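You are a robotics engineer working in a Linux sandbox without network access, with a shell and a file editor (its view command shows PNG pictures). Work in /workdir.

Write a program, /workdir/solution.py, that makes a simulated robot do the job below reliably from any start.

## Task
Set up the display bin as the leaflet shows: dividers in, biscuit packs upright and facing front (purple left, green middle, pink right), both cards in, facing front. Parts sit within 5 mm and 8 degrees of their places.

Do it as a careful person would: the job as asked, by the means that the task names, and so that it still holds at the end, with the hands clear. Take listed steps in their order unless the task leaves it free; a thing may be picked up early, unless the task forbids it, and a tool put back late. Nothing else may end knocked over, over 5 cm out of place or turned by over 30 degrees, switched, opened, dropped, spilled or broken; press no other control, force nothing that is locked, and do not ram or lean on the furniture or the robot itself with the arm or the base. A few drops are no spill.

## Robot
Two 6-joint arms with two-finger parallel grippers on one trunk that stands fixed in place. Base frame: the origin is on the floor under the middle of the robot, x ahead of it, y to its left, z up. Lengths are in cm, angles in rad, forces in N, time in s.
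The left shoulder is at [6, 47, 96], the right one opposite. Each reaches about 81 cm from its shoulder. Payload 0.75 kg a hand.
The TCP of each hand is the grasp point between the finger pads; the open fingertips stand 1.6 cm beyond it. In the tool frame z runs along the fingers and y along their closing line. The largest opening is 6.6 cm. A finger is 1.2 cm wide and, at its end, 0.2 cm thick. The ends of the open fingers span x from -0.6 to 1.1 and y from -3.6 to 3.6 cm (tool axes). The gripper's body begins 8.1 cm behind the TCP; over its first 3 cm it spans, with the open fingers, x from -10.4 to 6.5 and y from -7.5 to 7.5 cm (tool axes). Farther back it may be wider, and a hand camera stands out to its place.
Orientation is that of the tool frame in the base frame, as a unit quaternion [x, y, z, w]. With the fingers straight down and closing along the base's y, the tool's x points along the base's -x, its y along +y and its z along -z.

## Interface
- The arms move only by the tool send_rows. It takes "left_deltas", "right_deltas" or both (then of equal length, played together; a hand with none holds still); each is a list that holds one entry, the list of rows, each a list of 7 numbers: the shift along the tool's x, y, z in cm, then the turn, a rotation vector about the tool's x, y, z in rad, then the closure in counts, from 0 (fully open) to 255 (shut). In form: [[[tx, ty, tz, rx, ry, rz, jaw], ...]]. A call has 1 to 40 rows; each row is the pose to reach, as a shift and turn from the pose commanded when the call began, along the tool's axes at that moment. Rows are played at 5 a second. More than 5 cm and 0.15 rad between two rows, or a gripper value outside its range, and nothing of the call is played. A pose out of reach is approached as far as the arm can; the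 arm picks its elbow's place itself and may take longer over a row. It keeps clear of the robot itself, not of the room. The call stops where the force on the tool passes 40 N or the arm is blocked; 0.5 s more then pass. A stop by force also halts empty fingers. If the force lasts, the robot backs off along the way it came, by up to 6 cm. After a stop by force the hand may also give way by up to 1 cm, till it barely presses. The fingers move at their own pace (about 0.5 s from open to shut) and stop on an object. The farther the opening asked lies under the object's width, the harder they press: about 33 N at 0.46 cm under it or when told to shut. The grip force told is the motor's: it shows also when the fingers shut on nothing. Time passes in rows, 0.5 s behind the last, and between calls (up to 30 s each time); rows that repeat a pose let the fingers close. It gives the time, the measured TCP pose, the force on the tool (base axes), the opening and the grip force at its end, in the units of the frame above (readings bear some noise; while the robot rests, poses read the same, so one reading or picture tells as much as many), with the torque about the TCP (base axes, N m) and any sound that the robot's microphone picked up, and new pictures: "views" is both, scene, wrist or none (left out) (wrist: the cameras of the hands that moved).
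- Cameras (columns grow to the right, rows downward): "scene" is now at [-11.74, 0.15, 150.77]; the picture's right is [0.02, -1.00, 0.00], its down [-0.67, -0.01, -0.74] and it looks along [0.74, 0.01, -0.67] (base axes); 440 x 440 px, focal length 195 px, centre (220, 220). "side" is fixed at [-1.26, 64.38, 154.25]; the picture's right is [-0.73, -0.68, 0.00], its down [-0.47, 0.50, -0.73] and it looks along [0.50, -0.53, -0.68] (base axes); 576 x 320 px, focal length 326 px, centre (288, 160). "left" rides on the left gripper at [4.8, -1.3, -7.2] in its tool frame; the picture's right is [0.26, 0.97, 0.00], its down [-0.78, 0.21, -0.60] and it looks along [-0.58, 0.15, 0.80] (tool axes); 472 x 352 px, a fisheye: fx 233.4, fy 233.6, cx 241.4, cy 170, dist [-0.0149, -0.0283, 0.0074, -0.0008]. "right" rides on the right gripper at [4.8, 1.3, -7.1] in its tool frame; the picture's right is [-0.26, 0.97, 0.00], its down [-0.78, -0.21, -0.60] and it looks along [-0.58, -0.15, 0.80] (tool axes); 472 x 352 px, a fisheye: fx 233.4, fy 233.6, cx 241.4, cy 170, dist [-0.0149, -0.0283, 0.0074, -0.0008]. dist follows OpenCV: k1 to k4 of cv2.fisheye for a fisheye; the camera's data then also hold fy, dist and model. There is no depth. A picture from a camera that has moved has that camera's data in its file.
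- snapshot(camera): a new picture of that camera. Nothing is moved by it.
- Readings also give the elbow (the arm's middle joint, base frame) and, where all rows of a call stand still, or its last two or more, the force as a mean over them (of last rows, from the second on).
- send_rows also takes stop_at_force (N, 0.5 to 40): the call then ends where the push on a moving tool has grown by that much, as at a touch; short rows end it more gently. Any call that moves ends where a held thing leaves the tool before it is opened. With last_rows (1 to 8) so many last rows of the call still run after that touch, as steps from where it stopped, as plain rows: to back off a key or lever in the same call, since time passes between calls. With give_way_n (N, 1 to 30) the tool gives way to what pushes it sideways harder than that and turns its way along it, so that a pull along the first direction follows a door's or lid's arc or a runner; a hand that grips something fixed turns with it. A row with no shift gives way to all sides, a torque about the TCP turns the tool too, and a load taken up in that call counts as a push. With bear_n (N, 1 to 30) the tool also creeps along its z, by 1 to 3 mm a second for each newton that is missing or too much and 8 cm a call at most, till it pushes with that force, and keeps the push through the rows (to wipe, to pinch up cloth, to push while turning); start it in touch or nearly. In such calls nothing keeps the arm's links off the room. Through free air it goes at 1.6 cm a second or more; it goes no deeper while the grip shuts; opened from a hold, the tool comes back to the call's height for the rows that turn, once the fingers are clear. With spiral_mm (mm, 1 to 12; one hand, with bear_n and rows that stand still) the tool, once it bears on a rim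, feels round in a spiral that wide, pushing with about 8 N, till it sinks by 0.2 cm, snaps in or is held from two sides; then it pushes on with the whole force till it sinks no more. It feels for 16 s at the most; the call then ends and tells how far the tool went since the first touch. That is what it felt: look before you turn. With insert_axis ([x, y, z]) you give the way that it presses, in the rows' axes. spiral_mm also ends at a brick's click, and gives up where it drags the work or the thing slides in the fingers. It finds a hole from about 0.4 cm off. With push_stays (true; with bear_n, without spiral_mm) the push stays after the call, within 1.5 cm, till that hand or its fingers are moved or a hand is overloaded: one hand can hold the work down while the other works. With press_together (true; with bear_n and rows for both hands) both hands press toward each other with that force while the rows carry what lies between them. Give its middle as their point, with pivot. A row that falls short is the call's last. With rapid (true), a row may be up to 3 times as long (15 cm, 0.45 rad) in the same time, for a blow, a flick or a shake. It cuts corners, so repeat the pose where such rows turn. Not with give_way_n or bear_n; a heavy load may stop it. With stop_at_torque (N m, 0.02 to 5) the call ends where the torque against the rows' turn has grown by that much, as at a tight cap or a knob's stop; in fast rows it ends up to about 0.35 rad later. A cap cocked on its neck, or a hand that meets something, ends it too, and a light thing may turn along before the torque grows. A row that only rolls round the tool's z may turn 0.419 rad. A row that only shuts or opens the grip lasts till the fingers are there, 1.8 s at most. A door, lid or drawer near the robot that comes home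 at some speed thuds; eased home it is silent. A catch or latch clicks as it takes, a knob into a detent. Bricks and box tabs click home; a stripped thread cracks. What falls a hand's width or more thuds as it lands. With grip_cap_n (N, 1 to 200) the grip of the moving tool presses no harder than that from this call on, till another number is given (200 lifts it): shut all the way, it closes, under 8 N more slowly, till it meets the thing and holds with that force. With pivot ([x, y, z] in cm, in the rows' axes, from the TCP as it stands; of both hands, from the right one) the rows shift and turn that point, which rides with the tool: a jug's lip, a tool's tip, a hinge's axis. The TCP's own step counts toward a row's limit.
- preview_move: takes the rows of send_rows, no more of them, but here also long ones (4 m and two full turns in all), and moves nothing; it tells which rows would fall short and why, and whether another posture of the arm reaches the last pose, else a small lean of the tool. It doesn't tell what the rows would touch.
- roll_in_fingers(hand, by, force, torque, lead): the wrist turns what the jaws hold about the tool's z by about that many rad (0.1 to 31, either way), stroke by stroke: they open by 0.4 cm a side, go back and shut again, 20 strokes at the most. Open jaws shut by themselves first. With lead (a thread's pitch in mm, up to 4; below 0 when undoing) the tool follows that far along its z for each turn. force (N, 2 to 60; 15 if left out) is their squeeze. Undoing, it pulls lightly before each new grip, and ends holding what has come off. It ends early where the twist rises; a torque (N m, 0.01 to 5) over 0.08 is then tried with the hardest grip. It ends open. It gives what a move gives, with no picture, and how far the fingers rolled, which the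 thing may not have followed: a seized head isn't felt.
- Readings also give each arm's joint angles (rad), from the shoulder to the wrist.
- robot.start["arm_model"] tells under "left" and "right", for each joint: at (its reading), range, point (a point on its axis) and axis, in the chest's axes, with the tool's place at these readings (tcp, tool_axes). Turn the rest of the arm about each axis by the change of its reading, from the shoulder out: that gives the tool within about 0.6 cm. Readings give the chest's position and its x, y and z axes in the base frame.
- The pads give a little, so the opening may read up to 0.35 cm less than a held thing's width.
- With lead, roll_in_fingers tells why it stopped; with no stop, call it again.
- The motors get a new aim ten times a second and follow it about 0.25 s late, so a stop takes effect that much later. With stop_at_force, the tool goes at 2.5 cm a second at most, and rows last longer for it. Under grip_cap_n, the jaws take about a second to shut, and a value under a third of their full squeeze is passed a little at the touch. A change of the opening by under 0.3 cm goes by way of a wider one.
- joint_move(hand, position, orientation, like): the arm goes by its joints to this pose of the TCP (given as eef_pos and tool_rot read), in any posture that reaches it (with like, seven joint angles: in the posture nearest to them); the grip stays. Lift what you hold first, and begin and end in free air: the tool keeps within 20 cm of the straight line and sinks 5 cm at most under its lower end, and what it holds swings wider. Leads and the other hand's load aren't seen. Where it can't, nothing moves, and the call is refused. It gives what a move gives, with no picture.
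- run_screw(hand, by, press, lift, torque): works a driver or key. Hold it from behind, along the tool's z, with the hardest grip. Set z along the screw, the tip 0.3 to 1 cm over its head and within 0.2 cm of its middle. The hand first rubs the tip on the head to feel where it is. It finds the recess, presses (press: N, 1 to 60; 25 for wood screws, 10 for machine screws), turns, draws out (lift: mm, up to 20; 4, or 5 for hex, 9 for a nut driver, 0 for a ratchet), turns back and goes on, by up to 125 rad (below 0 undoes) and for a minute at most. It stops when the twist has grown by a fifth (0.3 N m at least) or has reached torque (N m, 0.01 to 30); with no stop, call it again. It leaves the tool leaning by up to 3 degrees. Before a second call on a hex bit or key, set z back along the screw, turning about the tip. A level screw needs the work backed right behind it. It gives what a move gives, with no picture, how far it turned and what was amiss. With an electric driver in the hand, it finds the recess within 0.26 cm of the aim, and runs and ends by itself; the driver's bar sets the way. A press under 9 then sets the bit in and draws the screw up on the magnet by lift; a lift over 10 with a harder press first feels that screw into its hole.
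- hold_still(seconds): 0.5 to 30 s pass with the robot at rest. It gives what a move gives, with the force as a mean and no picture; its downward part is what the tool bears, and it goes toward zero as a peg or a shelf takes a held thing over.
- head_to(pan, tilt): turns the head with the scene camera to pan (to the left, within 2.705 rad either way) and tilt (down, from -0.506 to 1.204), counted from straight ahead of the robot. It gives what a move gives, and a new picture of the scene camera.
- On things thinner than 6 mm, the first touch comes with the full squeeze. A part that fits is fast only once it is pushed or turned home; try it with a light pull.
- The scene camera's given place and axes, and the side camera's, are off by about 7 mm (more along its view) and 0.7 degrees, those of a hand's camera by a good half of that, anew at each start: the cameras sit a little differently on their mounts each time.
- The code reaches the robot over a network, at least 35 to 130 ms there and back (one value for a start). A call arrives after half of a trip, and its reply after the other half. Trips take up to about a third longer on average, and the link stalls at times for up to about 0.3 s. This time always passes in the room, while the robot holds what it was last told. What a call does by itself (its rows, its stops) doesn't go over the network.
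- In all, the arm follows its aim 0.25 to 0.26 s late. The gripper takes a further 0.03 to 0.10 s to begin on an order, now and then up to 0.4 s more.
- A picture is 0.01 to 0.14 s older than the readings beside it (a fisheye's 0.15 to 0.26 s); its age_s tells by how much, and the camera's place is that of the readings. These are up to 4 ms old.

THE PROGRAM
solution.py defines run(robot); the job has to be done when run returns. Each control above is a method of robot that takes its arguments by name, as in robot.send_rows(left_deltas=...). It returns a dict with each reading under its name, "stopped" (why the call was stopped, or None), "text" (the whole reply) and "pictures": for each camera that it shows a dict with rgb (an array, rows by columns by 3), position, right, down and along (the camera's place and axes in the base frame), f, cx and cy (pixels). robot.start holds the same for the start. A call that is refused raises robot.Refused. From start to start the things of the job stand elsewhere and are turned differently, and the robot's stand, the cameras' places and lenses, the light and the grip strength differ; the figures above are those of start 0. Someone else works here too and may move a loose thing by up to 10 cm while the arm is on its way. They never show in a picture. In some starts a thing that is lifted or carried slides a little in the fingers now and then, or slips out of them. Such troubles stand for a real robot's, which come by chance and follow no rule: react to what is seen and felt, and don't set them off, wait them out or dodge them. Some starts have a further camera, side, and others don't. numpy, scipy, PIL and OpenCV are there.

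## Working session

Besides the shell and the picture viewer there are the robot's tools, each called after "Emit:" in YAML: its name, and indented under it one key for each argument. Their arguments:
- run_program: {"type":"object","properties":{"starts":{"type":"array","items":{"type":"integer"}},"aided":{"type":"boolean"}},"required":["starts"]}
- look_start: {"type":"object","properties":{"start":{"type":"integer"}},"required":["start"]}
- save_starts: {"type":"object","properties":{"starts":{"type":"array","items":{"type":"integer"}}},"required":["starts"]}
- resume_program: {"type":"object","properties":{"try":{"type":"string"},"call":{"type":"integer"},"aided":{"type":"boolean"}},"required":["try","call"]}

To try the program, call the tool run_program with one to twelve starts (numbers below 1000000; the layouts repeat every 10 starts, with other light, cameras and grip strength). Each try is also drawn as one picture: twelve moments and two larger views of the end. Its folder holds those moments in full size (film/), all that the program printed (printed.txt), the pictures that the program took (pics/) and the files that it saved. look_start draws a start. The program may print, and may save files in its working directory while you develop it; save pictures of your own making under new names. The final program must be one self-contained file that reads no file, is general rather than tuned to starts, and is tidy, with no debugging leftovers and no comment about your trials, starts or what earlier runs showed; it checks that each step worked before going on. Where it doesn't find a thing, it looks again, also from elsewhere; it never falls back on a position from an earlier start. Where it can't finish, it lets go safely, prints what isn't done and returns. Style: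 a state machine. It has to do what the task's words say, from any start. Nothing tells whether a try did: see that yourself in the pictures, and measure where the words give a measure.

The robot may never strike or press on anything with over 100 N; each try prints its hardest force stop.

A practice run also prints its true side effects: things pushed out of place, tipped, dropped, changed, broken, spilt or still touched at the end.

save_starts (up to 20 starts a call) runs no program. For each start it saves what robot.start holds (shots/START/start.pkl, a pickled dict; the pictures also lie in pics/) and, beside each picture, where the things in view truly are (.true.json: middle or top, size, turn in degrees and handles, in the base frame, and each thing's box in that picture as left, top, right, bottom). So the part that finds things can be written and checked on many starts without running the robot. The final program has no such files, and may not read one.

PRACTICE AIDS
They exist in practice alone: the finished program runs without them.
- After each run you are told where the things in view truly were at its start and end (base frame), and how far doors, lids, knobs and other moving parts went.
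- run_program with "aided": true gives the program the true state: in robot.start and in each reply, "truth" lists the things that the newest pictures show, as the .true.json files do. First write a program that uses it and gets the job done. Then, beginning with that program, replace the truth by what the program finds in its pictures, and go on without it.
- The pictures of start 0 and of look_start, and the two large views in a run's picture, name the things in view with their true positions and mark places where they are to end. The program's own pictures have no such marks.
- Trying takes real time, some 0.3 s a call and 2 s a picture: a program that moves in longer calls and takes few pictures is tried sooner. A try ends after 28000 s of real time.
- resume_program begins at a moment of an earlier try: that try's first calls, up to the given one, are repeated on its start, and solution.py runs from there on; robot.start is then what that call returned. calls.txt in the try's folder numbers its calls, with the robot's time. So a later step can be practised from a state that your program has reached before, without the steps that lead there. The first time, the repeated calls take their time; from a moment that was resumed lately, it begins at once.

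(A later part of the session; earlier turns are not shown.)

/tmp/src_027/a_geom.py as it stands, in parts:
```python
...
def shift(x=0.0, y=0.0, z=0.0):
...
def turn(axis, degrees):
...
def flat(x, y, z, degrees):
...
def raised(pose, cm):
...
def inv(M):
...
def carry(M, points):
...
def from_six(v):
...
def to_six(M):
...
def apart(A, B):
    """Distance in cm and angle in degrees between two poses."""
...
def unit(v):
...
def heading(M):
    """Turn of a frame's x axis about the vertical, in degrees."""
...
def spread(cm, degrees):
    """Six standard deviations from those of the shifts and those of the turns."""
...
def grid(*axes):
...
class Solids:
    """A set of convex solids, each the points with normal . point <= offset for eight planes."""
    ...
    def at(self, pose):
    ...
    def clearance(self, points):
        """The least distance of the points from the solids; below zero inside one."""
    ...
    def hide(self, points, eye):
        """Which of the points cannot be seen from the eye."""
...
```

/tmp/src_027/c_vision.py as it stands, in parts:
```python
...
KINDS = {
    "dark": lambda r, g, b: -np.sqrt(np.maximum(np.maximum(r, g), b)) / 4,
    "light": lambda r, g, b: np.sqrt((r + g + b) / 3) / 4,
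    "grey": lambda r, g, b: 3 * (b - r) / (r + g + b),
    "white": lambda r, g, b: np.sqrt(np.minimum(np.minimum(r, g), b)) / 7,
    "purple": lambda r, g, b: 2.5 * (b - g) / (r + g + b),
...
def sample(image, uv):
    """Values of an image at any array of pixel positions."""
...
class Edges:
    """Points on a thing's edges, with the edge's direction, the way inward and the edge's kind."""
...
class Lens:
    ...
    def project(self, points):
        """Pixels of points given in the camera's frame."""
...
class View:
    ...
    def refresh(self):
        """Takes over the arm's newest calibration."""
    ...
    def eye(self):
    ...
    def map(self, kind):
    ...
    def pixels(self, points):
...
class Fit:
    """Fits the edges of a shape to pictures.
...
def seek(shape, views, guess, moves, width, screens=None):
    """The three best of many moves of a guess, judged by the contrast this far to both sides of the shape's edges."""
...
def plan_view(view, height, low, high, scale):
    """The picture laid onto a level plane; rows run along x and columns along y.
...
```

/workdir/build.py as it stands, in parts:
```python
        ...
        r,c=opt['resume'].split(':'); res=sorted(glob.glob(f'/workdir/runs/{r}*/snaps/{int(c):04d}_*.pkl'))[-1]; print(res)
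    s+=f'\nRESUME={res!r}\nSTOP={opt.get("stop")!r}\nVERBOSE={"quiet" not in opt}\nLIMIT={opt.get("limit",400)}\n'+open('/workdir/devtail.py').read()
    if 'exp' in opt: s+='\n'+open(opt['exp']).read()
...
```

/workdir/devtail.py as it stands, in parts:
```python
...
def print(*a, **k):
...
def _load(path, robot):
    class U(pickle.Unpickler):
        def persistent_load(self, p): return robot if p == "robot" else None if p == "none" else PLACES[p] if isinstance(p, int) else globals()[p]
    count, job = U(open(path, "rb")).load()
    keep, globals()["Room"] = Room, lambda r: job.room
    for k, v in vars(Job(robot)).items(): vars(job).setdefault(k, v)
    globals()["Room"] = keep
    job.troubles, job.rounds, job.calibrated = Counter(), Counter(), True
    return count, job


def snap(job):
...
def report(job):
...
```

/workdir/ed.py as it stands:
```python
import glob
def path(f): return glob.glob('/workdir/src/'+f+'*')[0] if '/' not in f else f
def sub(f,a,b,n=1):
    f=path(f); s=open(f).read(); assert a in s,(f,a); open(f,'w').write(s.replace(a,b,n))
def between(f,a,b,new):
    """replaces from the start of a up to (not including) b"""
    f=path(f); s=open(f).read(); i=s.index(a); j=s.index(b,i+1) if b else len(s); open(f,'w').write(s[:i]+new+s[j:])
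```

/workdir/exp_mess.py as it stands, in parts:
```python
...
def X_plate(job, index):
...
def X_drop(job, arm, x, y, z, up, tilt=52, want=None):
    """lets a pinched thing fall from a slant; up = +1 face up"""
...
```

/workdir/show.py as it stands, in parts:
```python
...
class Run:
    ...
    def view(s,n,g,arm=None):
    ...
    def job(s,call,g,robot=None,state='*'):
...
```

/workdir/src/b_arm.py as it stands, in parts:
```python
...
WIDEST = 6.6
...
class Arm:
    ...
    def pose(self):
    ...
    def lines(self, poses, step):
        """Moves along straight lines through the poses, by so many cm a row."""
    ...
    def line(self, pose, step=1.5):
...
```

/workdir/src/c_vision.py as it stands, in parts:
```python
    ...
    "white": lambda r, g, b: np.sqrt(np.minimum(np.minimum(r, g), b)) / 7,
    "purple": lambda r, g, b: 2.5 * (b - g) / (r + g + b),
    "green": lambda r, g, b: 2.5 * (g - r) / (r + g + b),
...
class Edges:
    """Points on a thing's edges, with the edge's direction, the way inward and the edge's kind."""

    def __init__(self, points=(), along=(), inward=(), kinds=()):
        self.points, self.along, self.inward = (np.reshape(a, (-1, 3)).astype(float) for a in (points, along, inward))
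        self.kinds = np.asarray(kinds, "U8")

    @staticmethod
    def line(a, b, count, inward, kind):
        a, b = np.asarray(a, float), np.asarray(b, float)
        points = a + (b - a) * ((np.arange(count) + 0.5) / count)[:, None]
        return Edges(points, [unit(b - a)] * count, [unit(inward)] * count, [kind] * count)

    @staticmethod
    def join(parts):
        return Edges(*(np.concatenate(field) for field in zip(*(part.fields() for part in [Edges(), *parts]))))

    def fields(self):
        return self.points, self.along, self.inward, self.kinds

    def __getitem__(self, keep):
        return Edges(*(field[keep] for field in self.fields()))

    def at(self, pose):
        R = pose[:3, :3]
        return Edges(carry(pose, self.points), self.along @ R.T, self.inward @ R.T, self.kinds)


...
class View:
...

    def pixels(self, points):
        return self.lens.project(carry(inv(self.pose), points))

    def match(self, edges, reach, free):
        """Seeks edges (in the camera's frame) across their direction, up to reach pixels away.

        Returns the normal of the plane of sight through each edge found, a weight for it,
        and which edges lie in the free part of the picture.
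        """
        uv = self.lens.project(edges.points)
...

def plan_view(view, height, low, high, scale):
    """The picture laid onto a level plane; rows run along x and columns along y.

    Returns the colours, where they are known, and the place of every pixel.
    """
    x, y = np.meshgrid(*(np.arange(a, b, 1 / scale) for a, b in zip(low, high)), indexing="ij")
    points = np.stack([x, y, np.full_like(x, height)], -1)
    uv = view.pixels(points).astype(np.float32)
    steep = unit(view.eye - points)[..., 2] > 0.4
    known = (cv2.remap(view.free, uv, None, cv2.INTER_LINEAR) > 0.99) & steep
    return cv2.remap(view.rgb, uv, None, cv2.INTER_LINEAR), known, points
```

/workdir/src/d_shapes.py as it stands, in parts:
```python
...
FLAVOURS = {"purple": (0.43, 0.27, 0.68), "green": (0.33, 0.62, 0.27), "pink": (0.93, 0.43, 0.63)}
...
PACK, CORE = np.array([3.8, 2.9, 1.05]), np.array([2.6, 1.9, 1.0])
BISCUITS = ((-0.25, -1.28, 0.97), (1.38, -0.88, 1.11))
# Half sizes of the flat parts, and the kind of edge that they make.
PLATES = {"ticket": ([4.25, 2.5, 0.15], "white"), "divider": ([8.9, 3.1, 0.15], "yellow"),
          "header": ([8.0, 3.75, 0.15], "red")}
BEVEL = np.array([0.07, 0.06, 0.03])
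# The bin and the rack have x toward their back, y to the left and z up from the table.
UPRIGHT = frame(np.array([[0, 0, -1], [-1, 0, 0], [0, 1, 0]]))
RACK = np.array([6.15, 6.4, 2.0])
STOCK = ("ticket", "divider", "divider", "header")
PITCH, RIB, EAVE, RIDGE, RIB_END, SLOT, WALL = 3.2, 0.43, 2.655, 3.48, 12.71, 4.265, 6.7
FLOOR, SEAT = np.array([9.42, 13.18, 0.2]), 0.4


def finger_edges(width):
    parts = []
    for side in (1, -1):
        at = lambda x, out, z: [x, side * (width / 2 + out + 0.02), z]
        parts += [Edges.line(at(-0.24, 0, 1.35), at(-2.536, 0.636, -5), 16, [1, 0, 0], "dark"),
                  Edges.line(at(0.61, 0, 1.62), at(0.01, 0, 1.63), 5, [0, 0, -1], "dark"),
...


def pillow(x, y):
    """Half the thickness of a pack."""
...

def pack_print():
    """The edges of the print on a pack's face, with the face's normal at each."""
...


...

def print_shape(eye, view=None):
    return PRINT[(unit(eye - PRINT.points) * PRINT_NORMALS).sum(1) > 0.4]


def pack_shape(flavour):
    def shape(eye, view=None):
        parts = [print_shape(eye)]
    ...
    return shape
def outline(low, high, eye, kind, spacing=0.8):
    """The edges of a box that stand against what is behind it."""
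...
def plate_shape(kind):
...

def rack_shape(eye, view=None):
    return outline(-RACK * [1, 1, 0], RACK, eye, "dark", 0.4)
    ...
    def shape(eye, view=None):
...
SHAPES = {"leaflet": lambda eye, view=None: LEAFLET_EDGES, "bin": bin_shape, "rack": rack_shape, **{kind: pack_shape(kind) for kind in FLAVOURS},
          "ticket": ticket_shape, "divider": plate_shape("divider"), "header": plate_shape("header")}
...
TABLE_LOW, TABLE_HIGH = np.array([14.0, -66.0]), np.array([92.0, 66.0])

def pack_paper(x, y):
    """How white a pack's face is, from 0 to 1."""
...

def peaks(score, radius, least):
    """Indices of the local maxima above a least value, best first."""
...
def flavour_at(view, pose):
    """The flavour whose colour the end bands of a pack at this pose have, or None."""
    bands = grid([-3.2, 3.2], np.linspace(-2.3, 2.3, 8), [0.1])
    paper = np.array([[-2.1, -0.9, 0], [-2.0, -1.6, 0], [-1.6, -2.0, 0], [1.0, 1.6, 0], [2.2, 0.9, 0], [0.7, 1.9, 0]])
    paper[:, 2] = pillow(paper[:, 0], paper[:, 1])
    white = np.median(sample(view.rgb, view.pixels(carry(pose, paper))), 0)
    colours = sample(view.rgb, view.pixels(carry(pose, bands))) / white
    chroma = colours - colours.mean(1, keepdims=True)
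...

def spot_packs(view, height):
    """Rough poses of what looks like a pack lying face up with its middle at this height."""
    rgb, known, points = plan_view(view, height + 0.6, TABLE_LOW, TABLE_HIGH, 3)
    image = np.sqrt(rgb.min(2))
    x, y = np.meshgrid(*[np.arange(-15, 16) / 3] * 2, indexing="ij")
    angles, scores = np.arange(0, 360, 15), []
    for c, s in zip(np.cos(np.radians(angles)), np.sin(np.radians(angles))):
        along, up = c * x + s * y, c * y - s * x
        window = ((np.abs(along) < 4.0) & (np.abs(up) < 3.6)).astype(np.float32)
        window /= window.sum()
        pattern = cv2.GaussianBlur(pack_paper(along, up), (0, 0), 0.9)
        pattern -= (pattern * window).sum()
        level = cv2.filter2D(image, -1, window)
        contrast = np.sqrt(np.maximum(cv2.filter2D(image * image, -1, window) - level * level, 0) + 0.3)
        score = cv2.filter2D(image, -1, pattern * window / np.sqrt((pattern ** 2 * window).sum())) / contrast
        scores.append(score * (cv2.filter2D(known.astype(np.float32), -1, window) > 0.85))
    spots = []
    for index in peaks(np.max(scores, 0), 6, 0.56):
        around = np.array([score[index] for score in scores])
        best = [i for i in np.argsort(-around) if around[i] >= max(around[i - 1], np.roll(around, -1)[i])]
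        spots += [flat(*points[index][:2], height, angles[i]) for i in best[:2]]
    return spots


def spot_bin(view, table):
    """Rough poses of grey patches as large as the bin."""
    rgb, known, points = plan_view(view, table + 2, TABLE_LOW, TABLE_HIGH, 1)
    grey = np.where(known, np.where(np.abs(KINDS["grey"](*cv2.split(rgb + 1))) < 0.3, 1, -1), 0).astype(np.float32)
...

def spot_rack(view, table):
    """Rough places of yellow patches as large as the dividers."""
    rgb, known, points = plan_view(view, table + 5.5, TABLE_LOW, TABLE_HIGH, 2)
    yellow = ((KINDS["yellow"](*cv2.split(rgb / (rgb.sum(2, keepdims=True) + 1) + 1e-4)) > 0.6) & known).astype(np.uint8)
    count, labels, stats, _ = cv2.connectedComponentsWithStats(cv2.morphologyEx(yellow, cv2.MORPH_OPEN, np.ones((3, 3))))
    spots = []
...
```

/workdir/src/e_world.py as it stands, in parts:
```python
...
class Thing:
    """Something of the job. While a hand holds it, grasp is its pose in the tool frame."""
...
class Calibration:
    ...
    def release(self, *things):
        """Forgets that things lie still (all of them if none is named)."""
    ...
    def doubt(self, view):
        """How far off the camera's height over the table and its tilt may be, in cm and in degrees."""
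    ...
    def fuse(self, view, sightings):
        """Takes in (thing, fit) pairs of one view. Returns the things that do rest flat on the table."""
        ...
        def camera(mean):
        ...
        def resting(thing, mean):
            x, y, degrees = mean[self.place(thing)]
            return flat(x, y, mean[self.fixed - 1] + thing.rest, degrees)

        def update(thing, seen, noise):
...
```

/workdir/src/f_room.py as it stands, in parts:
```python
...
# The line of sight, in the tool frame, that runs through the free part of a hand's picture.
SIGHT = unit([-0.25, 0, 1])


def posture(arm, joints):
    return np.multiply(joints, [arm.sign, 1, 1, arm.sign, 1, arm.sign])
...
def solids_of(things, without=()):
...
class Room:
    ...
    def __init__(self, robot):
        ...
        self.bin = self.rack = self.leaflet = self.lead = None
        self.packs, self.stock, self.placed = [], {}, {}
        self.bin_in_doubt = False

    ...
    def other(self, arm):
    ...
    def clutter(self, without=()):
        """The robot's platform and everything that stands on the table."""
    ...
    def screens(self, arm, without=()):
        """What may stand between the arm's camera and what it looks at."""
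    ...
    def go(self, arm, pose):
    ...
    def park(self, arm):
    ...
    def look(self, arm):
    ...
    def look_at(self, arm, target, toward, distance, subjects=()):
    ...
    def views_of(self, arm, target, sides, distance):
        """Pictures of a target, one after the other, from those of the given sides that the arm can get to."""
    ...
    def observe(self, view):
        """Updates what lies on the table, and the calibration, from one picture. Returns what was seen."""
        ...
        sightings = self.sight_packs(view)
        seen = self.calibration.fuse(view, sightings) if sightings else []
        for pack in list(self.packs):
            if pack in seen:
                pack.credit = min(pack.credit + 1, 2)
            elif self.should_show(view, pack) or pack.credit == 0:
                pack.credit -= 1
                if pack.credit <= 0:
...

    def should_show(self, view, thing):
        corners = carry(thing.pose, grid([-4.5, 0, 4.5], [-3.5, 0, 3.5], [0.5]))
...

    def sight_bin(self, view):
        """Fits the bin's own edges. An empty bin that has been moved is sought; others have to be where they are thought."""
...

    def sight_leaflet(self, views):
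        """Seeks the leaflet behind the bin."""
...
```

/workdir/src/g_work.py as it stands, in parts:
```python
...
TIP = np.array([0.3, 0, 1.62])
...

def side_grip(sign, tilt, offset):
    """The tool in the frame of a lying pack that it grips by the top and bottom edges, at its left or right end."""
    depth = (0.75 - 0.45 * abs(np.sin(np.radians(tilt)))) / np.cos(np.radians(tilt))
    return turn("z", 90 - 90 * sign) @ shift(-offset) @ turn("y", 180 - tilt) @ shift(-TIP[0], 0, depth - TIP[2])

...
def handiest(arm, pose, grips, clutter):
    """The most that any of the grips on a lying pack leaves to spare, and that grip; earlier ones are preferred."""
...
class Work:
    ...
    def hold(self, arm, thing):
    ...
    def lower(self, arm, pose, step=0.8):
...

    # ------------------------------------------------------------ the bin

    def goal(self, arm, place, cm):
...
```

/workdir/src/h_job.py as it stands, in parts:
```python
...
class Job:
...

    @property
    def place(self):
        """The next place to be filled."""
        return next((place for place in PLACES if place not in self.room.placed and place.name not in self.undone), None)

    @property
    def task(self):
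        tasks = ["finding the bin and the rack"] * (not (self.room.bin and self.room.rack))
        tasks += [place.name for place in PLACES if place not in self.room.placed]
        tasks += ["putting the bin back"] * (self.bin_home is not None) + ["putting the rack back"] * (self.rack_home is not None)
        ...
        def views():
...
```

View /workdir/v/a.png

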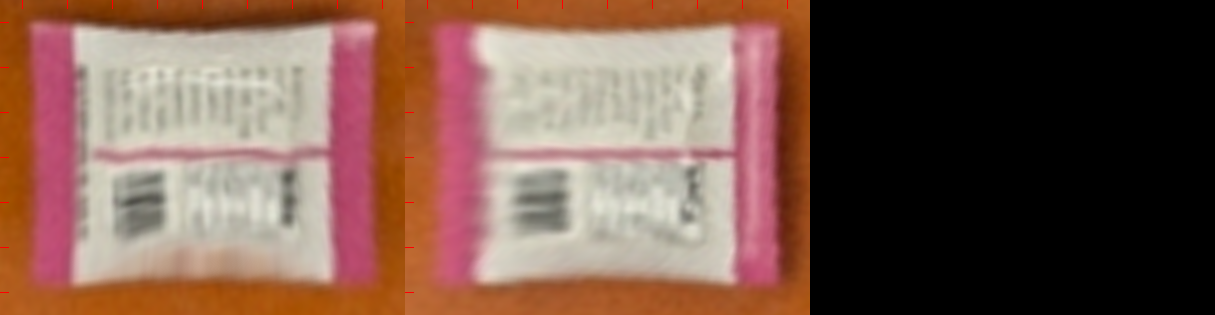

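```bash
cd /workdir; rm -rf /tmp/src_028; cp -r src /tmp/src_028
python - <<'E'
from ed import *
sub('c','''    "purple": lambda''','''    "ink": lambda r, g, b: -np.sqrt(np.minimum(np.minimum(r, g), b)) / 7,
    "purple": lambda''')
sub('c','''    @staticmethod
    def join(parts):''','''    @staticmethod
    def patch(left, right, bottom, top, spacing, kind):
        corners = np.array([[left, bottom, 0], [right, bottom, 0], [right, top, 0], [left, top, 0]])
        return Edges.join([Edges.line(a, b, int(np.linalg.norm(b - a) / spacing), np.cross([0, 0, 1], b - a), kind)
                           for a, b in zip(corners, np.roll(corners, -1, 0))])

    @staticmethod
    def join(parts):''')
sub('d','''BISCUITS = ((-0.25, -1.28, 0.97), (1.38, -0.88, 1.11))
''','')
sub('d','''BEVEL = np.array([0.07, 0.06, 0.03])
''','''BEVEL = np.array([0.07, 0.06, 0.03])
# The print: discs as middle and radius, and patches as left, right, bottom and top.
BISCUITS = ((-0.25, -1.28, 0.97), (1.38, -0.88, 1.11))
BARCODE, BAR, SEAM = (-1.95, -0.82, 0.3, 1.68), (1.75, 2.05, 0.25, 1.55), (-2.4, 2.82, -0.12, 0.12)
PRICE, BAND = (0.74, 3.83, -2.03, 0.32), (-3.97, 3.97, 1.44, 2.27)
# How white the patches are on the face (1) and the back (-1) of a part; later ones cover earlier ones.
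PATCHES = {("pack", 1): [(-2.82, 2.82, -2.75, 2.75, 1), (-2.45, 0.13, 1.55, 2.27, 0.25), (-2.35, 1.35, 0.45, 1.27, 0.7)],
           ("pack", -1): [(-2.82, 2.82, -2.75, 2.75, 1), (-2.2, 2.2, -2.0, -0.4, 0.85), (-0.35, 2.05, 0.2, 1.7, 0.85),
                          (*BARCODE, 0.45), (*BAR, 0.4), (*SEAM, 0.5)],
           ("ticket", 1): [(-4.25, 4.25, -2.5, 2.5, 1), (-3.7, 0.6, -2.0, 1.2, 0.7), (*PRICE, 0.1), (*BAND, 0.55)],
           ("header", 1): [(-5.3, 5.3, 0.4, 2.9, 0.4), (-4.5, 4.5, -0.9, 0.0, 0.6)]}
# The ways in which a part fits its own outline.
WAYS_ROUND = [np.eye(4), turn("z", 180), turn("x", 180), turn("y", 180)]
''')
between('d','def pack_print():','def print_shape','''def pack_print(side):
    """The edges of the print on a pack's face or back, and the surface's normal at each."""
    parts = [Edges.line([2.82 * s, -2, 0], [2.82 * s, 2, 0], 8, [-s, 0, 0], "white") for s in (1, -1)]
    if side > 0:
        parts.append(Edges.line([-2.3, 1.55, 0], [0, 1.55, 0], 4, [0, -1, 0], "white"))
        for (x, y, radius), (first, last) in zip(BISCUITS, ((85, 310), (-105, 140))):
            angles = np.radians(np.linspace(first, last, 10))
            out = np.c_[np.cos(angles), np.sin(angles), 0 * angles]
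            parts.append(Edges([x, y, 0] + radius * out, np.cross([0, 0, 1], out), out, ["white"] * 10))
    else:
        parts += [Edges.patch(*BARCODE, 0.55, "ink"), Edges.patch(*BAR, 0.6, "ink"), Edges.patch(*SEAM, 0.85, "ink")]
    edges = Edges.join(parts)
    x, y, _ = edges.points.T
    edges.points[:, 2] = side * pillow(x, y)
    normals = unit(np.c_[pillow(x - 0.1, y) - pillow(x + 0.1, y), pillow(x, y - 0.1) - pillow(x, y + 0.1), 0 * x + 0.2 * side])
    for direction in (edges.along, edges.inward):
        direction[:, 2] = -(direction[:, :2] * normals[:, :2]).sum(1) / normals[:, 2]
    return edges, normals


PRINTS = {side: pack_print(side) for side in (1, -1)}


''')
between('d','def print_shape','def pack_shape','''def print_shape(eye, view=None):
    edges, normals = PRINTS[1 if eye[2] > 0 else -1]
    return edges[(unit(eye - edges.points) * normals).sum(1) > 0.4]


''')
between('d','''    parts = []
    for left, bottom, right, top, kind''','def rack_shape','''    return Edges.join([Edges.patch(*PRICE, 0.4, "yellow"), Edges.patch(*BAND, 0.4, "red")]).at(shift(z=0.15))


''')
between('d','def pack_paper','def peaks','''def paper(kind, side, x, y):
    """How white the face or the back of a part is, from 0 to 1."""
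    white = np.zeros(np.shape(x), np.float32)
    for left, right, bottom, top, value in PATCHES.get(("pack" if kind in FLAVOURS else kind, side), ()):
        white[(x > left) & (x < right) & (y > bottom) & (y < top)] = value
    for cx, cy, radius in BISCUITS if kind in FLAVOURS and side > 0 else ():
        white[np.hypot(x - cx, y - cy) < radius] = 0.15
    return white


def likeness(view, kind, pose, screens=Solids()):
    """How well, from -1 to 1, the picture shows the print that a part at this pose turns to the camera."""
    side = 1 if carry(inv(pose), view.eye)[2] > 0 else -1
    length, height, thickness = (2.4, 2.1, None) if kind in FLAVOURS else np.subtract(PLATES[kind][0], [0.3, 0.3, 0])
    x, y = grid(np.linspace(-length, length, 33), np.linspace(-height, height, 29)).T
    points = carry(pose, np.c_[x, y, side * (pillow(x, y) if kind in FLAVOURS else 0 * x + thickness)])
    shows = (sample(view.free, view.pixels(points)) > 0.99) & ~screens.hide(points, view.eye)
    if shows.mean() < 0.4:
        return 0.0
    shading = np.c_[0 * x + 1, x, y, x * x, y * y][shows, :5 if kind in FLAVOURS else 1]
    both = np.c_[paper(kind, side, x, y), sample(view.map("white"), view.pixels(points))][shows]
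    drawn, seen = (both - shading @ np.linalg.lstsq(shading, both, rcond=None)[0]).T
    return float(np.mean(drawn * seen) / np.sqrt((drawn.var() + 1e-6) * (seen.var() + 0.002)))


''')
between('d','def spot_packs','def spot_bin','''def spot_packs(view, height):
    """Rough poses of what looks like a pack lying with its middle at this height."""
    rgb, known, points = plan_view(view, height + 0.6, TABLE_LOW, TABLE_HIGH, 3)
    image = np.sqrt(rgb.min(2))
    x, y = np.meshgrid(*[np.arange(-15, 16) / 3] * 2, indexing="ij")
    angles, scores = np.arange(0, 360, 15), []
    for c, s in zip(np.cos(np.radians(angles)), np.sin(np.radians(angles))):
        along, up = c * x + s * y, c * y - s * x
        window = ((np.abs(along) < 4.0) & (np.abs(up) < 3.6)).astype(np.float32)
        window /= window.sum()
        level = cv2.filter2D(image, -1, window)
        contrast = np.sqrt(np.maximum(cv2.filter2D(image * image, -1, window) - level * level, 0) + 0.3)
        weight = (cv2.filter2D(known.astype(np.float32), -1, window) > 0.85) / contrast
        for side in (1, -1):
            pattern = cv2.GaussianBlur(paper("pink", side, along, side * up), (0, 0), 0.9)
            pattern -= (pattern * window).sum()
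            scores.append(weight * cv2.filter2D(image, -1, pattern * window / np.sqrt((pattern ** 2 * window).sum())))
    spots = []
    for index in peaks(np.max(scores, 0), 6, 0.56):
        around = np.reshape([score[index] for score in scores], (-1, 2))
        tops = np.argwhere((around >= np.maximum(np.roll(around, 1, 0), np.roll(around, -1, 0))) & (around > 0.5))
        spots += [flat(*points[index][:2], height, angles[i]) @ turn("x", 180 * back)
                  for i, back in sorted(tops, key=lambda top: -around[tuple(top)])[:4]]
    return spots


''')
E
cat > t32.py <<'E'
"""likeness statistics of fitted packs"""
from tr import *
import time
rows=[]
for name in sys.argv[1:]:
    r=Run(name); ns=list(r.views)[8::5]
    for n in ns:
        F={}
        for f in r.log['fits']:
            if f['n']==n and f['kind'] in FLAVOURS and f['score']>.72 and f['count']>=35: F[(f['kind'],*np.round(f['pose'][:3,3]/3))]=f
        if not F: continue
        V=r.view(n,g)
        for f in F.values():
            V.pose=f['camera']; P=f['pose']
            if P[2,2]<.9: continue
            d=V.eye-P[:3,3]
            rows.append([n,np.linalg.norm(d),unit(d)[2]]+[likeness(V,f['kind'],P@W) for W in WAYS_ROUND])
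R=np.array(rows); print(len(R)); print(np.percentile(R[:,3:],[0,1,5,50,95,99,100],axis=0)); print(np.percentile(R[:,3]-R[:,4:].max(1),[0,1,5,50]))
print(R[np.argsort(R[:,3])[:8]])
E
python t32.py 027_start23 027_start24 026_start67 026_start1
```

```text
172
[[ 0.68 -0.35 -0.18 -0.17]
 [ 0.69 -0.22 -0.15 -0.15]
 [ 0.72 -0.16 -0.09 -0.14]
 [ 0.83 -0.03  0.01 -0.1 ]
 [ 0.88  0.1   0.09 -0.03]
 [ 0.89  0.13  0.17  0.04]
 [ 0.89  0.16  0.22  0.15]]
[0.53 0.57 0.62 0.81]
[[  50.     40.58    0.68    0.68   -0.05   -0.18    0.15]
 [ 202.     41.97    0.77    0.69   -0.35    0.06   -0.07]
 [  65.     32.63    0.61    0.69    0.09   -0.16   -0.06]
 [ 577.     41.73    0.77    0.69   -0.25   -0.07   -0.06]
 [ 439.     32.69    0.61    0.7     0.09   -0.15   -0.05]
 [ 202.     44.13    0.73    0.7    -0.08   -0.1    -0.05]
 [ 577.     43.98    0.73    0.7    -0.05   -0.09   -0.05]
 [1314.     33.51    0.48    0.72    0.07   -0.13   -0.07]]
```

```bash
cd /workdir; python - <<'E'
from ed import *
sub('e','''    @property
    def flip(self):
        """The turn that brings a lying thing's z up."""
        return turn("x", 0 if self.pose[2, 2] > 0 else 180)
''','''    @property
    def flip(self):
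        """The turn that brings a lying thing's z up."""
        return turn("x", 0 if self.pose[2, 2] > 0 else 180)

    @property
    def lying(self):
        return self.pose @ self.flip
''')
sub('e','''            return flat(x, y, mean[self.fixed - 1] + thing.rest, degrees)
''','''            return flat(x, y, mean[self.fixed - 1] + thing.rest, degrees) @ thing.flip
''')
sub('f','''def posture(arm, joints):''','''# How far from level a part may lie that has come to rest on something else.
ASKEW = spread(2.0, 15)


def posture(arm, joints):''')
sub('f','''SIGHT = unit([-0.25, 0, 1])


# How far''','''SIGHT = unit([-0.25, 0, 1])
# How far''')
sub('f','''        seen = self.calibration.fuse(view, sightings) if sightings else []
''','''        seen = self.calibration.fuse(view, sightings) if sightings else []
        for pack, fit in sightings:
            if pack not in seen and np.linalg.norm(view.eye - fit.pose[:3, 3]) < 36:
                pack.pose = Fit(pack.shape, [view], fit.pose, ASKEW, (4, 3, 2.5)).pose
                seen.append(pack)
''')
between('f','    def should_show','    def sight_bin','''    def should_show(self, view, pack):
        corners = carry(pack.lying, grid([-4.5, 0, 4.5], [-3.5, 0, 3.5], [0.5]))
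        line = view.eye - pack.pose[:3, 3]
        screens = self.screens(view.arm) + solids_of([self.bin, self.cover(pack)])
        return (np.linalg.norm(line) < 36 and unit(line)[2] > 0.6 and sample(view.free, view.pixels(corners)).min() > 0.99
                and not screens.hide(corners, view.eye).any())

    def cover(self, pack):
        """Another pack that lies on this one, or None."""
        return next((other for other in self.packs
                     if other.pose[2, 3] > pack.pose[2, 3] + 0.3 and apart(other.pose, pack.pose)[0] < 6.5), None)

    def fit_pack(self, view, guess):
        """The flavour and the fit of the pack that lies about where it is guessed, level or askew."""
        distance, (cm, degrees) = np.linalg.norm(view.eye - guess[:3, 3]), self.calibration.doubt(view)
        off = cm + distance * np.radians(degrees) * 0.7
        for sigma in [spread([1 + off, 1 + off, off], [degrees + 1, degrees + 1, 8])] + [ASKEW] * (int(distance) < 36):
            fit = Fit(print_shape, [view], guess, sigma, (np.clip(150 / distance, 4, 9), 4, 3))
            alike = likeness(view, "pink", fit.pose)
            if alike < 0.2:
                break
            flavour = fit.score > 0.6 and fit.count > 15 and alike > 0.4 and flavour_at(view, fit.pose)
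            if flavour:
                fit = Fit(SHAPES[flavour], [view], fit.pose, sigma, (3, 2.5))
                if fit.score > 0.72 and fit.count >= 35:
                    return flavour, fit
        return None, None

    def sight_packs(self, view):
        taken, held = solids_of([self.bin, self.rack]), solids_of([self.left.held, self.right.held])
        sightings = []
        for guess in [pack.pose for pack in self.packs] + spot_packs(view, self.table + 1.03):
            if (unit(view.eye - guess[:3, 3])[2] < 0.45 or taken.clearance(guess[None, :3, 3]) < 0
                    or (taken + held).hide(guess[None, :3, 3], view.eye)[0]
                    or any(apart(guess, fit.pose)[0] < 3 for _, fit in sightings)):
                continue
            flavour, fit = self.fit_pack(view, guess)
            if flavour and all(apart(fit.pose, other.pose)[0] > 2 for _, other in sightings):
                near = [pack for pack in self.packs if pack.kind == flavour and apart(pack.pose, fit.pose)[0] < 5
                        and all(pack is not thing for thing, _ in sightings)]
                if not near:
                    near = [Thing(flavour, fit.pose)]
                    self.packs += near
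                sightings.append((min(near, key=lambda pack: apart(pack.pose, fit.pose)[0]), fit))
        return sightings

''')
sub('d','''    paper = np.array([[-2.1, -0.9, 0], [-2.0, -1.6, 0], [-1.6, -2.0, 0], [1.0, 1.6, 0], [2.2, 0.9, 0], [0.7, 1.9, 0]])
    paper[:, 2] = pillow(paper[:, 0], paper[:, 1])
    white = np.median(sample(view.rgb, view.pixels(carry(pose, paper))), 0)
''','''    x, y = np.array([[-2.1, -0.9], [-2.0, -1.6], [-1.6, -2.0], [1.0, 1.6], [2.2, 0.9], [0.7, 1.9]]).T
    white = np.median(sample(view.rgb, view.pixels(carry(pose, np.c_[x, y, np.sign(pose[2, 2]) * pillow(x, y)]))), 0)
''')
E
cat > t33.py <<'E'
"""replays observe on logged views: t33.py RUN snapcall lo hi"""
from tr import *
import time
r=Run(sys.argv[1]); job=r.job(int(sys.argv[2]),g); room=job.room
if 'clear' in sys.argv: room.calibration.release(*room.packs); room.packs=[]
if 'nostock' in sys.argv: room.stock={k:v for k,v in room.stock.items() if k==2}
def pk(p): return '%s%s(%.1f %.1f %.1f|%.0f t%.0f)'%(p.kind[:2],'' if p.pose[2,2]>0 else '*',*p.pose[:2,3],p.pose[2,3]-room.table-1.03,heading(p.pose),np.degrees(np.arccos(abs(p.pose[2,2]))))
for n in r.views:
    if int(sys.argv[3])<=n<=int(sys.argv[4]):
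        arm=getattr(room,r.views[n]['side']); V=r.view(n,g,arm); t=time.time(); seen=room.observe(V)
        print(n,'%.1fs'%(time.time()-t),len(seen),' '.join(pk(p) for p in seen if p.kind in FLAVOURS and (p.pose[2,2]<.999)))
print(len(room.packs),' '.join(pk(p)+'c%d'%p.credit for p in room.packs))
E
ls runs/028_start21/snaps; python t33.py 028_start21 419 365 420 clear; ls runs/027_start23/snaps | sed -n '/06[3-6]/p';  ls runs/027_start22/snaps | sed -n '/0[12][0-9][0-9]_/p' | tr '\n' ' '
```

```text
0419_take_plate.pkl
369 0.9s 2 
372 0.8s 2 
375 1.0s 4 
378 1.4s 5 
381 1.0s 3 
384 1.0s 5 
387 1.0s 3 
390 1.3s 4 
396 0.8s 1 
399 0.9s 2 
402 1.3s 6 
405 1.3s 6 pi*(35.3 -31.4 0.0|-180 t0)
408 1.3s 6 pi*(35.3 -31.5 0.0|180 t0)
411 1.2s 7 pi*(35.3 -31.5 0.0|-180 t0)
414 1.1s 6 
417 1.0s 7 pi*(35.3 -31.6 0.0|-180 t0)
15 pu(71.7 32.9 0.0|-87 t0)c2 pi(64.6 19.5 0.0|-115 t0)c2 gr(54.3 33.6 0.0|-107 t0)c2 gr(52.6 45.1 0.0|-88 t0)c2 pi(38.9 46.9 0.0|-88 t0)c2 pu(29.1 22.2 0.0|-180 t0)c2 pu(29.7 -37.7 0.0|178 t0)c2 pi(33.2 -21.6 0.0|171 t0)c2 pi(55.0 -25.6 0.0|-93 t0)c2 pu(45.1 -33.9 0.0|-91 t0)c2 gr(52.8 -35.2 0.0|-89 t0)c2 gr(36.8 -45.1 0.0|-77 t0)c2 pu(55.3 -46.9 0.0|-82 t0)c2 pi*(35.3 -31.6 0.0|-180 t0)c2 gr(27.5 -31.6 0.0|179 t0)c2
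0634_choose.pkl
0634_take_pack.pkl
0642_hand_over.pkl
0644_recover.pkl
0646_choose.pkl
0646_search.pkl
0103_choose.pkl 0103_pull_bin.pkl 0123_choose.pkl 0123_take_plate.pkl 0126_pull_rack.pkl 0130_choose.pkl 0130_take_plate.pkl 0133_pull_rack.pkl 0133_shift_pack.pkl 0141_put_down.pkl 0147_choose.pkl 0147_take_plate.pkl 0151_pull_rack.pkl 0155_choose.pkl 0155_take_plate.pkl 0158_pull_rack.pkl 0158_shift_pack.pkl 0165_put_down.pkl 0172_choose.pkl 0172_take_plate.pkl 0176_pull_rack.pkl 0180_choose.pkl 0180_take_plate.pkl 0183_pull_rack.pkl 0183_shift_pack.pkl 0192_recover.pkl 0195_choose.pkl 0195_take_plate.pkl 0199_pull_rack.pkl 0199_shift_pack.pkl 0203_recover.pkl 0205_choose.pkl 0205_search.pkl 0230_choose.pkl 0230_take_plate.pkl 0233_pull_rack.pkl 0233_shift_pack.pkl 0236_recover.pkl 0238_choose.pkl 0238_search.pkl 0262_choose.pkl 0262_take_plate.pkl 0265_pull_rack.pkl 0265_shift_pack.pkl 0268_recover.pkl 0270_choose.pkl 0270_search.pkl 0294_choose.pkl 0294_take_plate.pkl 0297_pull_rack.pkl 0297_shift_pack.pkl 
```

```bash
cd /workdir; python t33.py 027_start23 646 646 700 | tail -22;  python t33.py 027_start22 199 199 232 | tail -22
```

```text
650 0.7s 2 pi*(37.5 20.0 0.0|126 t0)
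653 0.8s 2 pi*(37.5 20.0 0.0|126 t0)
656 0.9s 1 
659 0.9s 1 
662 0.9s 2 
665 1.2s 2 
668 1.0s 2 pi*(37.5 20.0 0.0|126 t0)
671 0.9s 2 pi*(37.5 20.0 0.0|126 t0)
674 1.2s 1 
677 1.2s 2 pi*(37.5 20.0 0.0|126 t0)
683 0.8s 1 
686 0.9s 2 
689 0.9s 2 
692 1.1s 2 
695 0.9s 1 
698 0.9s 1 
5 pi(63.4 19.9 0.0|-90 t0)c2 pi(33.5 44.9 0.0|-111 t0)c2 pi(40.4 -21.4 0.0|-117 t0)c2 pi(61.8 -20.3 0.0|-75 t0)c2 pi*(37.5 20.0 0.0|126 t0)c2
199 0.7s 0 
203 0.9s 2 pu(50.5 -35.7 0.5|-117 t13)
209 0.8s 5 pu(50.4 -35.8 0.5|-118 t11)
212 0.8s 4 pu(50.3 -35.6 0.6|-117 t12)
215 0.7s 0 
218 0.8s 3 
221 1.0s 5 pu(50.5 -35.6 0.7|-117 t14)
224 1.2s 4 
227 1.1s 5 
230 1.0s 4 
15 pu(71.1 33.1 0.0|-66 t0)c2 pu(54.5 21.1 0.0|-116 t0)c2 pi(64.6 22.0 0.0|-87 t0)c2 gr(63.1 48.6 0.0|-84 t0)c2 pu(37.9 21.3 0.0|-108 t0)c2 gr(54.0 48.0 0.0|-86 t0)c2 gr(53.5 31.7 0.0|-8 t0)c2 pi(42.0 48.5 0.0|-88 t0)c2 pi(44.3 31.4 0.0|-84 t0)c2 gr(45.1 -47.4 0.0|-70 t0)c2 pi(54.5 -19.7 0.0|-88 t0)c2 pi(45.7 -20.5 0.0|-98 t0)c2 gr(35.1 -28.2 0.0|-30 t0)c2 pu(37.0 -40.1 0.0|60 t0)c2 pu(50.6 -35.8 0.0|-119 t0)c2
```

```bash
cd /workdir; python - <<'E'
from ed import *
sub('c','''    def pixels(self, points):
        return self.lens.project(carry(inv(self.pose), points))
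''','''    def pixels(self, points):
        return self.lens.project(carry(inv(self.pose), points))

    def blank(self, points):
        """Leaves out the part of the picture that these points span."""
        if carry(inv(self.pose), points)[:, 2].min() > 0:
            hull = cv2.convexHull(self.pixels(points).round().astype(np.int32))
            cv2.polylines(cv2.fillConvexPoly(self.free, hull, 0), [hull], True, 0, 7)
''')
sub('c','''def plan_view(view''','''def scatter(cm, degrees):
    """Moves of about this size in all directions."""
    steps = np.random.default_rng(0).normal(size=(2500, 6)) * spread(cm, degrees)
    return np.array([from_six(step) for step in steps])


def plan_view(view''')
between('d','def spot_bin','def spot_rack','''def spot_rectangles(marks, points, half, border, angles, least):
    """Rough poses, best first, of rectangles that are filled with marks (1) and lie in a border of none (-1)."""
    x, y = np.meshgrid(*[np.arange(-20, 21.0)] * 2, indexing="ij")
    scores = []
    for c, s in zip(np.cos(np.radians(angles)), np.sin(np.radians(angles))):
        outside = np.maximum(np.abs(c * x + s * y) - half[0], np.abs(c * y - s * x) - half[1])
        pattern = np.select([outside < 0, outside < border], [1.0, -1.3])
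        scores.append(cv2.filter2D(marks.astype(np.float32), -1, (pattern / np.abs(pattern).sum()).astype(np.float32)))
    return [flat(*points[index], angles[np.argmax([s[index] for s in scores])]) for index in peaks(np.max(scores, 0), 6, least)]


def tint(kind, rgb):
    """One of the mixes of colours, whatever the brightness."""
    return KINDS[kind](*cv2.split(rgb / (rgb.sum(2, keepdims=True) + 1) + 1e-4))


def spot_bin(view, table):
    """Rough poses of grey patches as large as the bin."""
    rgb, known, points = plan_view(view, table + 2, TABLE_LOW, TABLE_HIGH, 1)
    marks = known * np.where(np.abs(tint("grey", rgb)) < 0.3, 1, -1)
    return spot_rectangles(marks, points - [0, 0, 2], FLOOR, 3.5, np.arange(-42, 43, 6), 0.45)


def spot_plate(view, kind, table):
    """Rough poses of patches with the size and the colour of a plate."""
    rgb, known, points = plan_view(view, table + 1, TABLE_LOW, TABLE_HIGH, 1)
    half, edge = PLATES[kind]
    if kind == "ticket":
        marked = (np.abs(tint("grey", rgb)) < 0.3) & (rgb.min(2) > 0.6 * np.median(rgb.max(2)[known]))
    else:
        marked = tint(edge, rgb) > 0.6
    return spot_rectangles(known * np.where(marked, 1, -1), points, half, 1.5, np.arange(0, 180, 12), 0.45)


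''')
sub('d','''    yellow = ((KINDS["yellow"](*cv2.split(rgb / (rgb.sum(2, keepdims=True) + 1) + 1e-4)) > 0.6) & known).astype(np.uint8)
''','''    yellow = ((tint("yellow", rgb) > 0.6) & known).astype(np.uint8)
''')
sub('f','''    def sight_leaflet(self, views):''','''    def fit_stray(self, kind, views, guess):
        """The best fit of a plate that lies, leans or stands anywhere near the guess."""
        shape, height = plate_shape(kind), PLATES[kind][0][1]
        starts = [raised(guess @ turn("x", tilt), height * abs(np.sin(np.radians(tilt)))) for tilt in (0, 0, 45, -45, 90)]
        for cm, degrees, width in ((2.0, [18, 9, 12], 1.2), (1.0, [9, 4, 5], 0.7), (0.4, [4, 2, 2], 0.35)):
            moves = scatter(cm, degrees)
            starts[1:] = [seek(shape, views, start, moves, width)[0] for start in starts[1:]]
        return max((Fit(shape, views, start, ASKEW, (7, 5, 3, 2.5)) for start in starts), key=lambda fit: fit.hits)

    def sight_leaflet(self, views):''')
E
cat > t34.py <<'E'
from tr import *
import time
r=Run('028_start21'); job=r.job(419,g); room=job.room
V={n:r.view(n,g,getattr(room,r.views[n]['side'])) for n in r.views if n>365}
for n,v in V.items():
    for kind in PLATES:
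        v.refresh()
        for t in [*room.stock.values(),*room.placed.values()]:
            if t.kind==kind: v.blank(carry(t.pose,t.skin))
        print(n,kind,[(P[:2,3].round(0).tolist(),round(heading(P))) for P in spot_plate(v,kind,room.table)])
for kind,ns,G in (('divider',(405,417),flat(60,-8,75,130)),('header',(402,408),flat(46,-22,75,40)),('ticket',(405,411),flat(26,-25,75,0))):
    t=time.time(); vs=[V[n] for n in ns]
    G=[P for v in vs for P in spot_plate(v,kind,room.table) if apart(P,G)[0]<7][0]
    f=room.fit_stray(kind,vs,G); print(kind,'%.2f/%d'%(f.score,f.count),f.pose[:3,3],heading(f.pose),f.pose[2,:3],'%.1fs'%(time.time()-t))
E
python t34.py
```

```text
369 ticket [([82.0, 21.0], 168), ([71.0, 34.0], 108), ([58.0, 53.0], 108), ([64.0, 20.0], 12), ([58.0, 29.0], 84), ([86.0, 65.0], 12)]
369 divider []
369 header []
372 ticket [([47.0, 19.0], 12), ([57.0, 24.0], 96), ([65.0, 20.0], 60), ([71.0, 34.0], 108), ([76.0, 19.0], 0)]
372 divider []
372 header []
375 ticket [([33.0, 16.0], 24), ([42.0, 38.0], 108), ([39.0, 48.0], 84), ([64.0, 19.0], 60), ([65.0, 20.0], 60), ([74.0, 17.0], 96), ([43.0, 23.0], 84), ([54.0, 34.0], 72), ([52.0, 46.0], 168), ([85.0, 19.0], 0)]
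375 divider []
375 header []
378 ticket [([28.0, -25.0], 0), ([24.0, 0.0], 12), ([25.0, 0.0], 12), ([26.0, 0.0], 12), ([37.0, -45.0], 120), ([36.0, -32.0], 108), ([28.0, -33.0], 84), ([31.0, 22.0], 48), ([74.0, 15.0], 84), ([75.0, -16.0], 84), ([33.0, 13.0], 84), ([74.0, 5.0], 84), ([65.0, 19.0], 24), ([46.0, 11.0], 0)]
378 divider [([62.0, -7.0], 132)]
378 header []
381 ticket [([32.0, 31.0], 84), ([32.0, 44.0], 84), ([32.0, 45.0], 84), ([34.0, -22.0], 60), ([31.0, 22.0], 24), ([39.0, 47.0], 108), ([40.0, 48.0], 72), ([46.0, 12.0], 0)]
381 divider []
381 header [([45.0, -20.0], 48)]
384 ticket [([40.0, 38.0], 84), ([30.0, 21.0], 168), ([40.0, 22.0], 72), ([39.0, 46.0], 96), ([52.0, 45.0], 72), ([53.0, 46.0], 12), ([54.0, 35.0], 96), ([71.0, 34.0], 108)]
384 divider []
384 header []
387 ticket [([48.0, 27.0], 0), ([59.0, 49.0], 96), ([86.0, 20.0], 0), ([40.0, 46.0], 108), ([57.0, 33.0], 0)]
387 divider []
387 header []
390 ticket [([48.0, 22.0], 84), ([48.0, 34.0], 84), ([48.0, 35.0], 84), ([76.0, -21.0], 132), ([37.0, 15.0], 0), ([72.0, 33.0], 168), ([54.0, -25.0], 156), ([74.0, 17.0], 84), ([65.0, 21.0], 72), ([30.0, 22.0], 24), ([74.0, 5.0], 84)]
390 divider [([62.0, -6.0], 132)]
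390 header []
396 ticket [([57.0, -26.0], 120), ([59.0, -53.0], 84), ([75.0, -16.0], 36)]
396 divider []
396 header []
399 ticket [([67.0, -62.0], 0), ([36.0, -31.0], 12), ([56.0, -20.0], 96), ([77.0, -62.0], 0), ([57.0, -30.0], 96)]
399 divider []
399 header [([46.0, -22.0], 48)]
402 ticket [([43.0, -19.0], 96), ([43.0, -42.0], 96), ([55.0, -27.0], 84), ([55.0, -26.0], 84), ([55.0, -25.0], 84), ([55.0, -24.0], 84), ([53.0, -35.0], 108), ([55.0, -47.0], 168), ([77.0, -18.0], 0)]
402 divider [([62.0, -9.0], 144)]
402 header []
405 ticket [([27.0, -25.0], 0), ([29.0, 22.0], 168), ([30.0, 22.0], 12), ([24.0, -18.0], 156), ([75.0, -16.0], 84), ([74.0, 17.0], 96), ([36.0, -32.0], 108), ([74.0, -4.0], 96), ([33.0, -12.0], 96), ([39.0, 46.0], 72), ([47.0, -10.0], 0), ([34.0, 8.0], 84)]
405 divider [([62.0, -8.0], 132)]
405 header []
408 ticket [([46.0, -62.0], 0), ([31.0, -49.0], 96), ([24.0, -45.0], 108), ([28.0, -26.0], 0), ([48.0, 12.0], 96), ([36.0, -31.0], 72), ([38.0, -11.0], 0), ([56.0, -47.0], 12)]
408 divider [([61.0, -8.0], 144)]
408 header [([45.0, -23.0], 48)]
411 ticket [([55.0, -47.0], 168), ([56.0, -47.0], 12), ([27.0, -26.0], 0), ([40.0, -38.0], 84), ([30.0, -39.0], 12), ([37.0, -22.0], 12), ([37.0, -45.0], 144), ([53.0, -36.0], 108), ([34.0, -62.0], 0)]
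411 divider []
411 header []
414 ticket [([48.0, -47.0], 0), ([38.0, -44.0], 144), ([46.0, -33.0], 120), ([87.0, -19.0], 12), ([59.0, -51.0], 84), ([59.0, -33.0], 96), ([36.0, -32.0], 168)]
414 divider []
414 header [([46.0, -23.0], 48)]
417 ticket [([30.0, -39.0], 24), ([55.0, -27.0], 84), ([55.0, -26.0], 84), ([77.0, -18.0], 0), ([65.0, 18.0], 24), ([33.0, -23.0], 24), ([71.0, -62.0], 0), ([73.0, 16.0], 72), ([36.0, -31.0], 72), ([37.0, -31.0], 12), ([61.0, -66.0], 0), ([46.0, -34.0], 0)]
417 divider [([62.0, -8.0], 144)]
417 header []
divider 0.94/180 [62.44 -7.64 74.26] 138.6646555980751 [ 0.01 -0.02  1.  ] 0.7s
header 0.94/163 [ 45.46 -22.08  74.29] 49.372215081711424 [0.01 0.04 1.  ] 0.7s
ticket 0.87/100 [ 27.35 -25.72  74.46] -3.3271792686409922 [-0.04  0.01  1.  ] 0.4s
```

```bash
cd /workdir; python - <<'E'
from ed import *
sub('g','''def side_grip(sign, tilt, offset):
    """The tool in the frame of a lying pack that it grips by the top and bottom edges, at its left or right end."""
    depth = (0.75 - 0.45 * abs(np.sin(np.radians(tilt)))) / np.cos(np.radians(tilt))
''','''def side_grip(sign, tilt, offset, depth=0.75):
    """The tool in the frame of a lying part that it grips by the top and bottom edges, at its left or right end."""
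    depth = (depth - 0.45 * abs(np.sin(np.radians(tilt)))) / np.cos(np.radians(tilt))
''')
sub('g','''    # ------------------------------------------------------------ the bin
''','''    def straddle(self, arm, plate, goal):
        """Sets one finger down beside a lying plate and edges the plate over, so that the other finger clears it too."""
        spare, tip = WIDEST / 2 - plate.half[1], shift(*TIP + [0, WIDEST / 2, 0])
        rolled = tip @ turn("x", 6) @ inv(tip)
        start, end = goal @ shift(y=0.7 - spare), goal @ shift(y=-0.2 - spare)
        arm.line(start @ shift(z=-2.4) @ rolled)
        self.lower(arm, start @ rolled, 0.5)
        arm.lines([end @ rolled, end @ rolled, end, end, goal @ shift(y=-0.2)], 0.25)

    # ------------------------------------------------------------ the bin
''')
sub('f','''        self.packs, self.stock, self.placed = [], {}, {}
''','''        self.packs, self.stock, self.strays, self.placed = [], {}, [], {}
''')
sub('/workdir/devtail.py','''    job.troubles, job.rounds, job.calibrated''','''    vars(job.room).setdefault("strays", [])
    job.troubles, job.rounds, job.calibrated''')
E
cat exp_mess.py > exp_g.py; cat >> exp_g.py <<'E'


def X_find(job, arm, kind, x, y):
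    room = job.room
    views = list(room.views_of(arm, [x, y, room.table], ((-0.7, 0.4, 1), (-0.5, -0.5, 1)), 26))
    G = min((P for v in views for P in spot_plate(v, kind, room.table)), key=lambda P: np.hypot(P[0, 3] - x, P[1, 3] - y))
    fit = room.fit_stray(kind, views, G)
    print(kind, "%.2f/%d" % (fit.score, fit.count), fit.pose[:3, 3], heading(fit.pose), fit.pose[2, :3])
    return Thing(kind, flat(*fit.pose[:2, 3], room.table + 0.15, heading(fit.pose)))


def X_edge(job, arm, plate, force):
    room, work = job.room, job.work
    spare, grip = handiest(arm, plate.lying, [side_grip(s, t, 0, 0.3) for t in (0, 10, 20, 30) for s in (1, -1)], room.clutter())
    arm.opening = WIDEST
    room.go(arm, raised(plate.lying @ grip, 6))
    fit = Fit(plate_shape(plate.kind), [room.look(arm)], plate.pose, spread([1, 1, .05], [.2, .2, 5]), (9, 6, 4, 3))
    print("spare %.1f" % spare, "%.2f/%d" % (fit.score, fit.count), to_six(inv(plate.pose) @ fit.pose) * [10, 10, 10, 57, 57, 57])
    plate.pose = fit.pose
    goal = plate.lying @ grip
    work.straddle(arm, plate, goal)
    print("at", to_six(inv(goal) @ arm.pose) * [10, 10, 10, 57, 57, 57])
    print("width", arm.grip(0, force), room.robot.last[arm.side + "_gripper_force"])
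    work.hold(arm, plate)
    arm.line(raised(goal, 6))
    print("lifted", arm.width, room.robot.last[arm.side + "_gripper_force"])
    room.look(arm)
    room.look_at(room.other(arm), plate.pose[:3, 3], (-0.5, 0.8, 0.5), 22)
    room.park(room.other(arm))
    arm.line(raised(goal, 0.3))
    arm.grip(WIDEST)
    arm.held = None
    arm.line(raised(goal, 6))


def experiment(job):
    room = job.room
    report(job)
    if room.stock.get(0):
        for index, (x, y, up) in ((0, (27, -22, 1)), (1, (25, 0, 1))):
            arm = X_plate(job, index)
            X_drop(job, arm, x, y, 0.5, up, want=(0, 90)[index])
        job.state = "dropped"; snap(job)
    for kind, x, y in (("ticket", 27, -22), ("divider", 25, 0)):
        X_edge(job, room.right, X_find(job, room.right, kind, x, y), FORCE)
        room.park(room.right)


FORCE = 200
E
python build.py resume=027_start21:152 exp=exp_g.py
```

```text
/workdir/runs/027_start21/snaps/0152_take_plate.pkl
2702 lines
```

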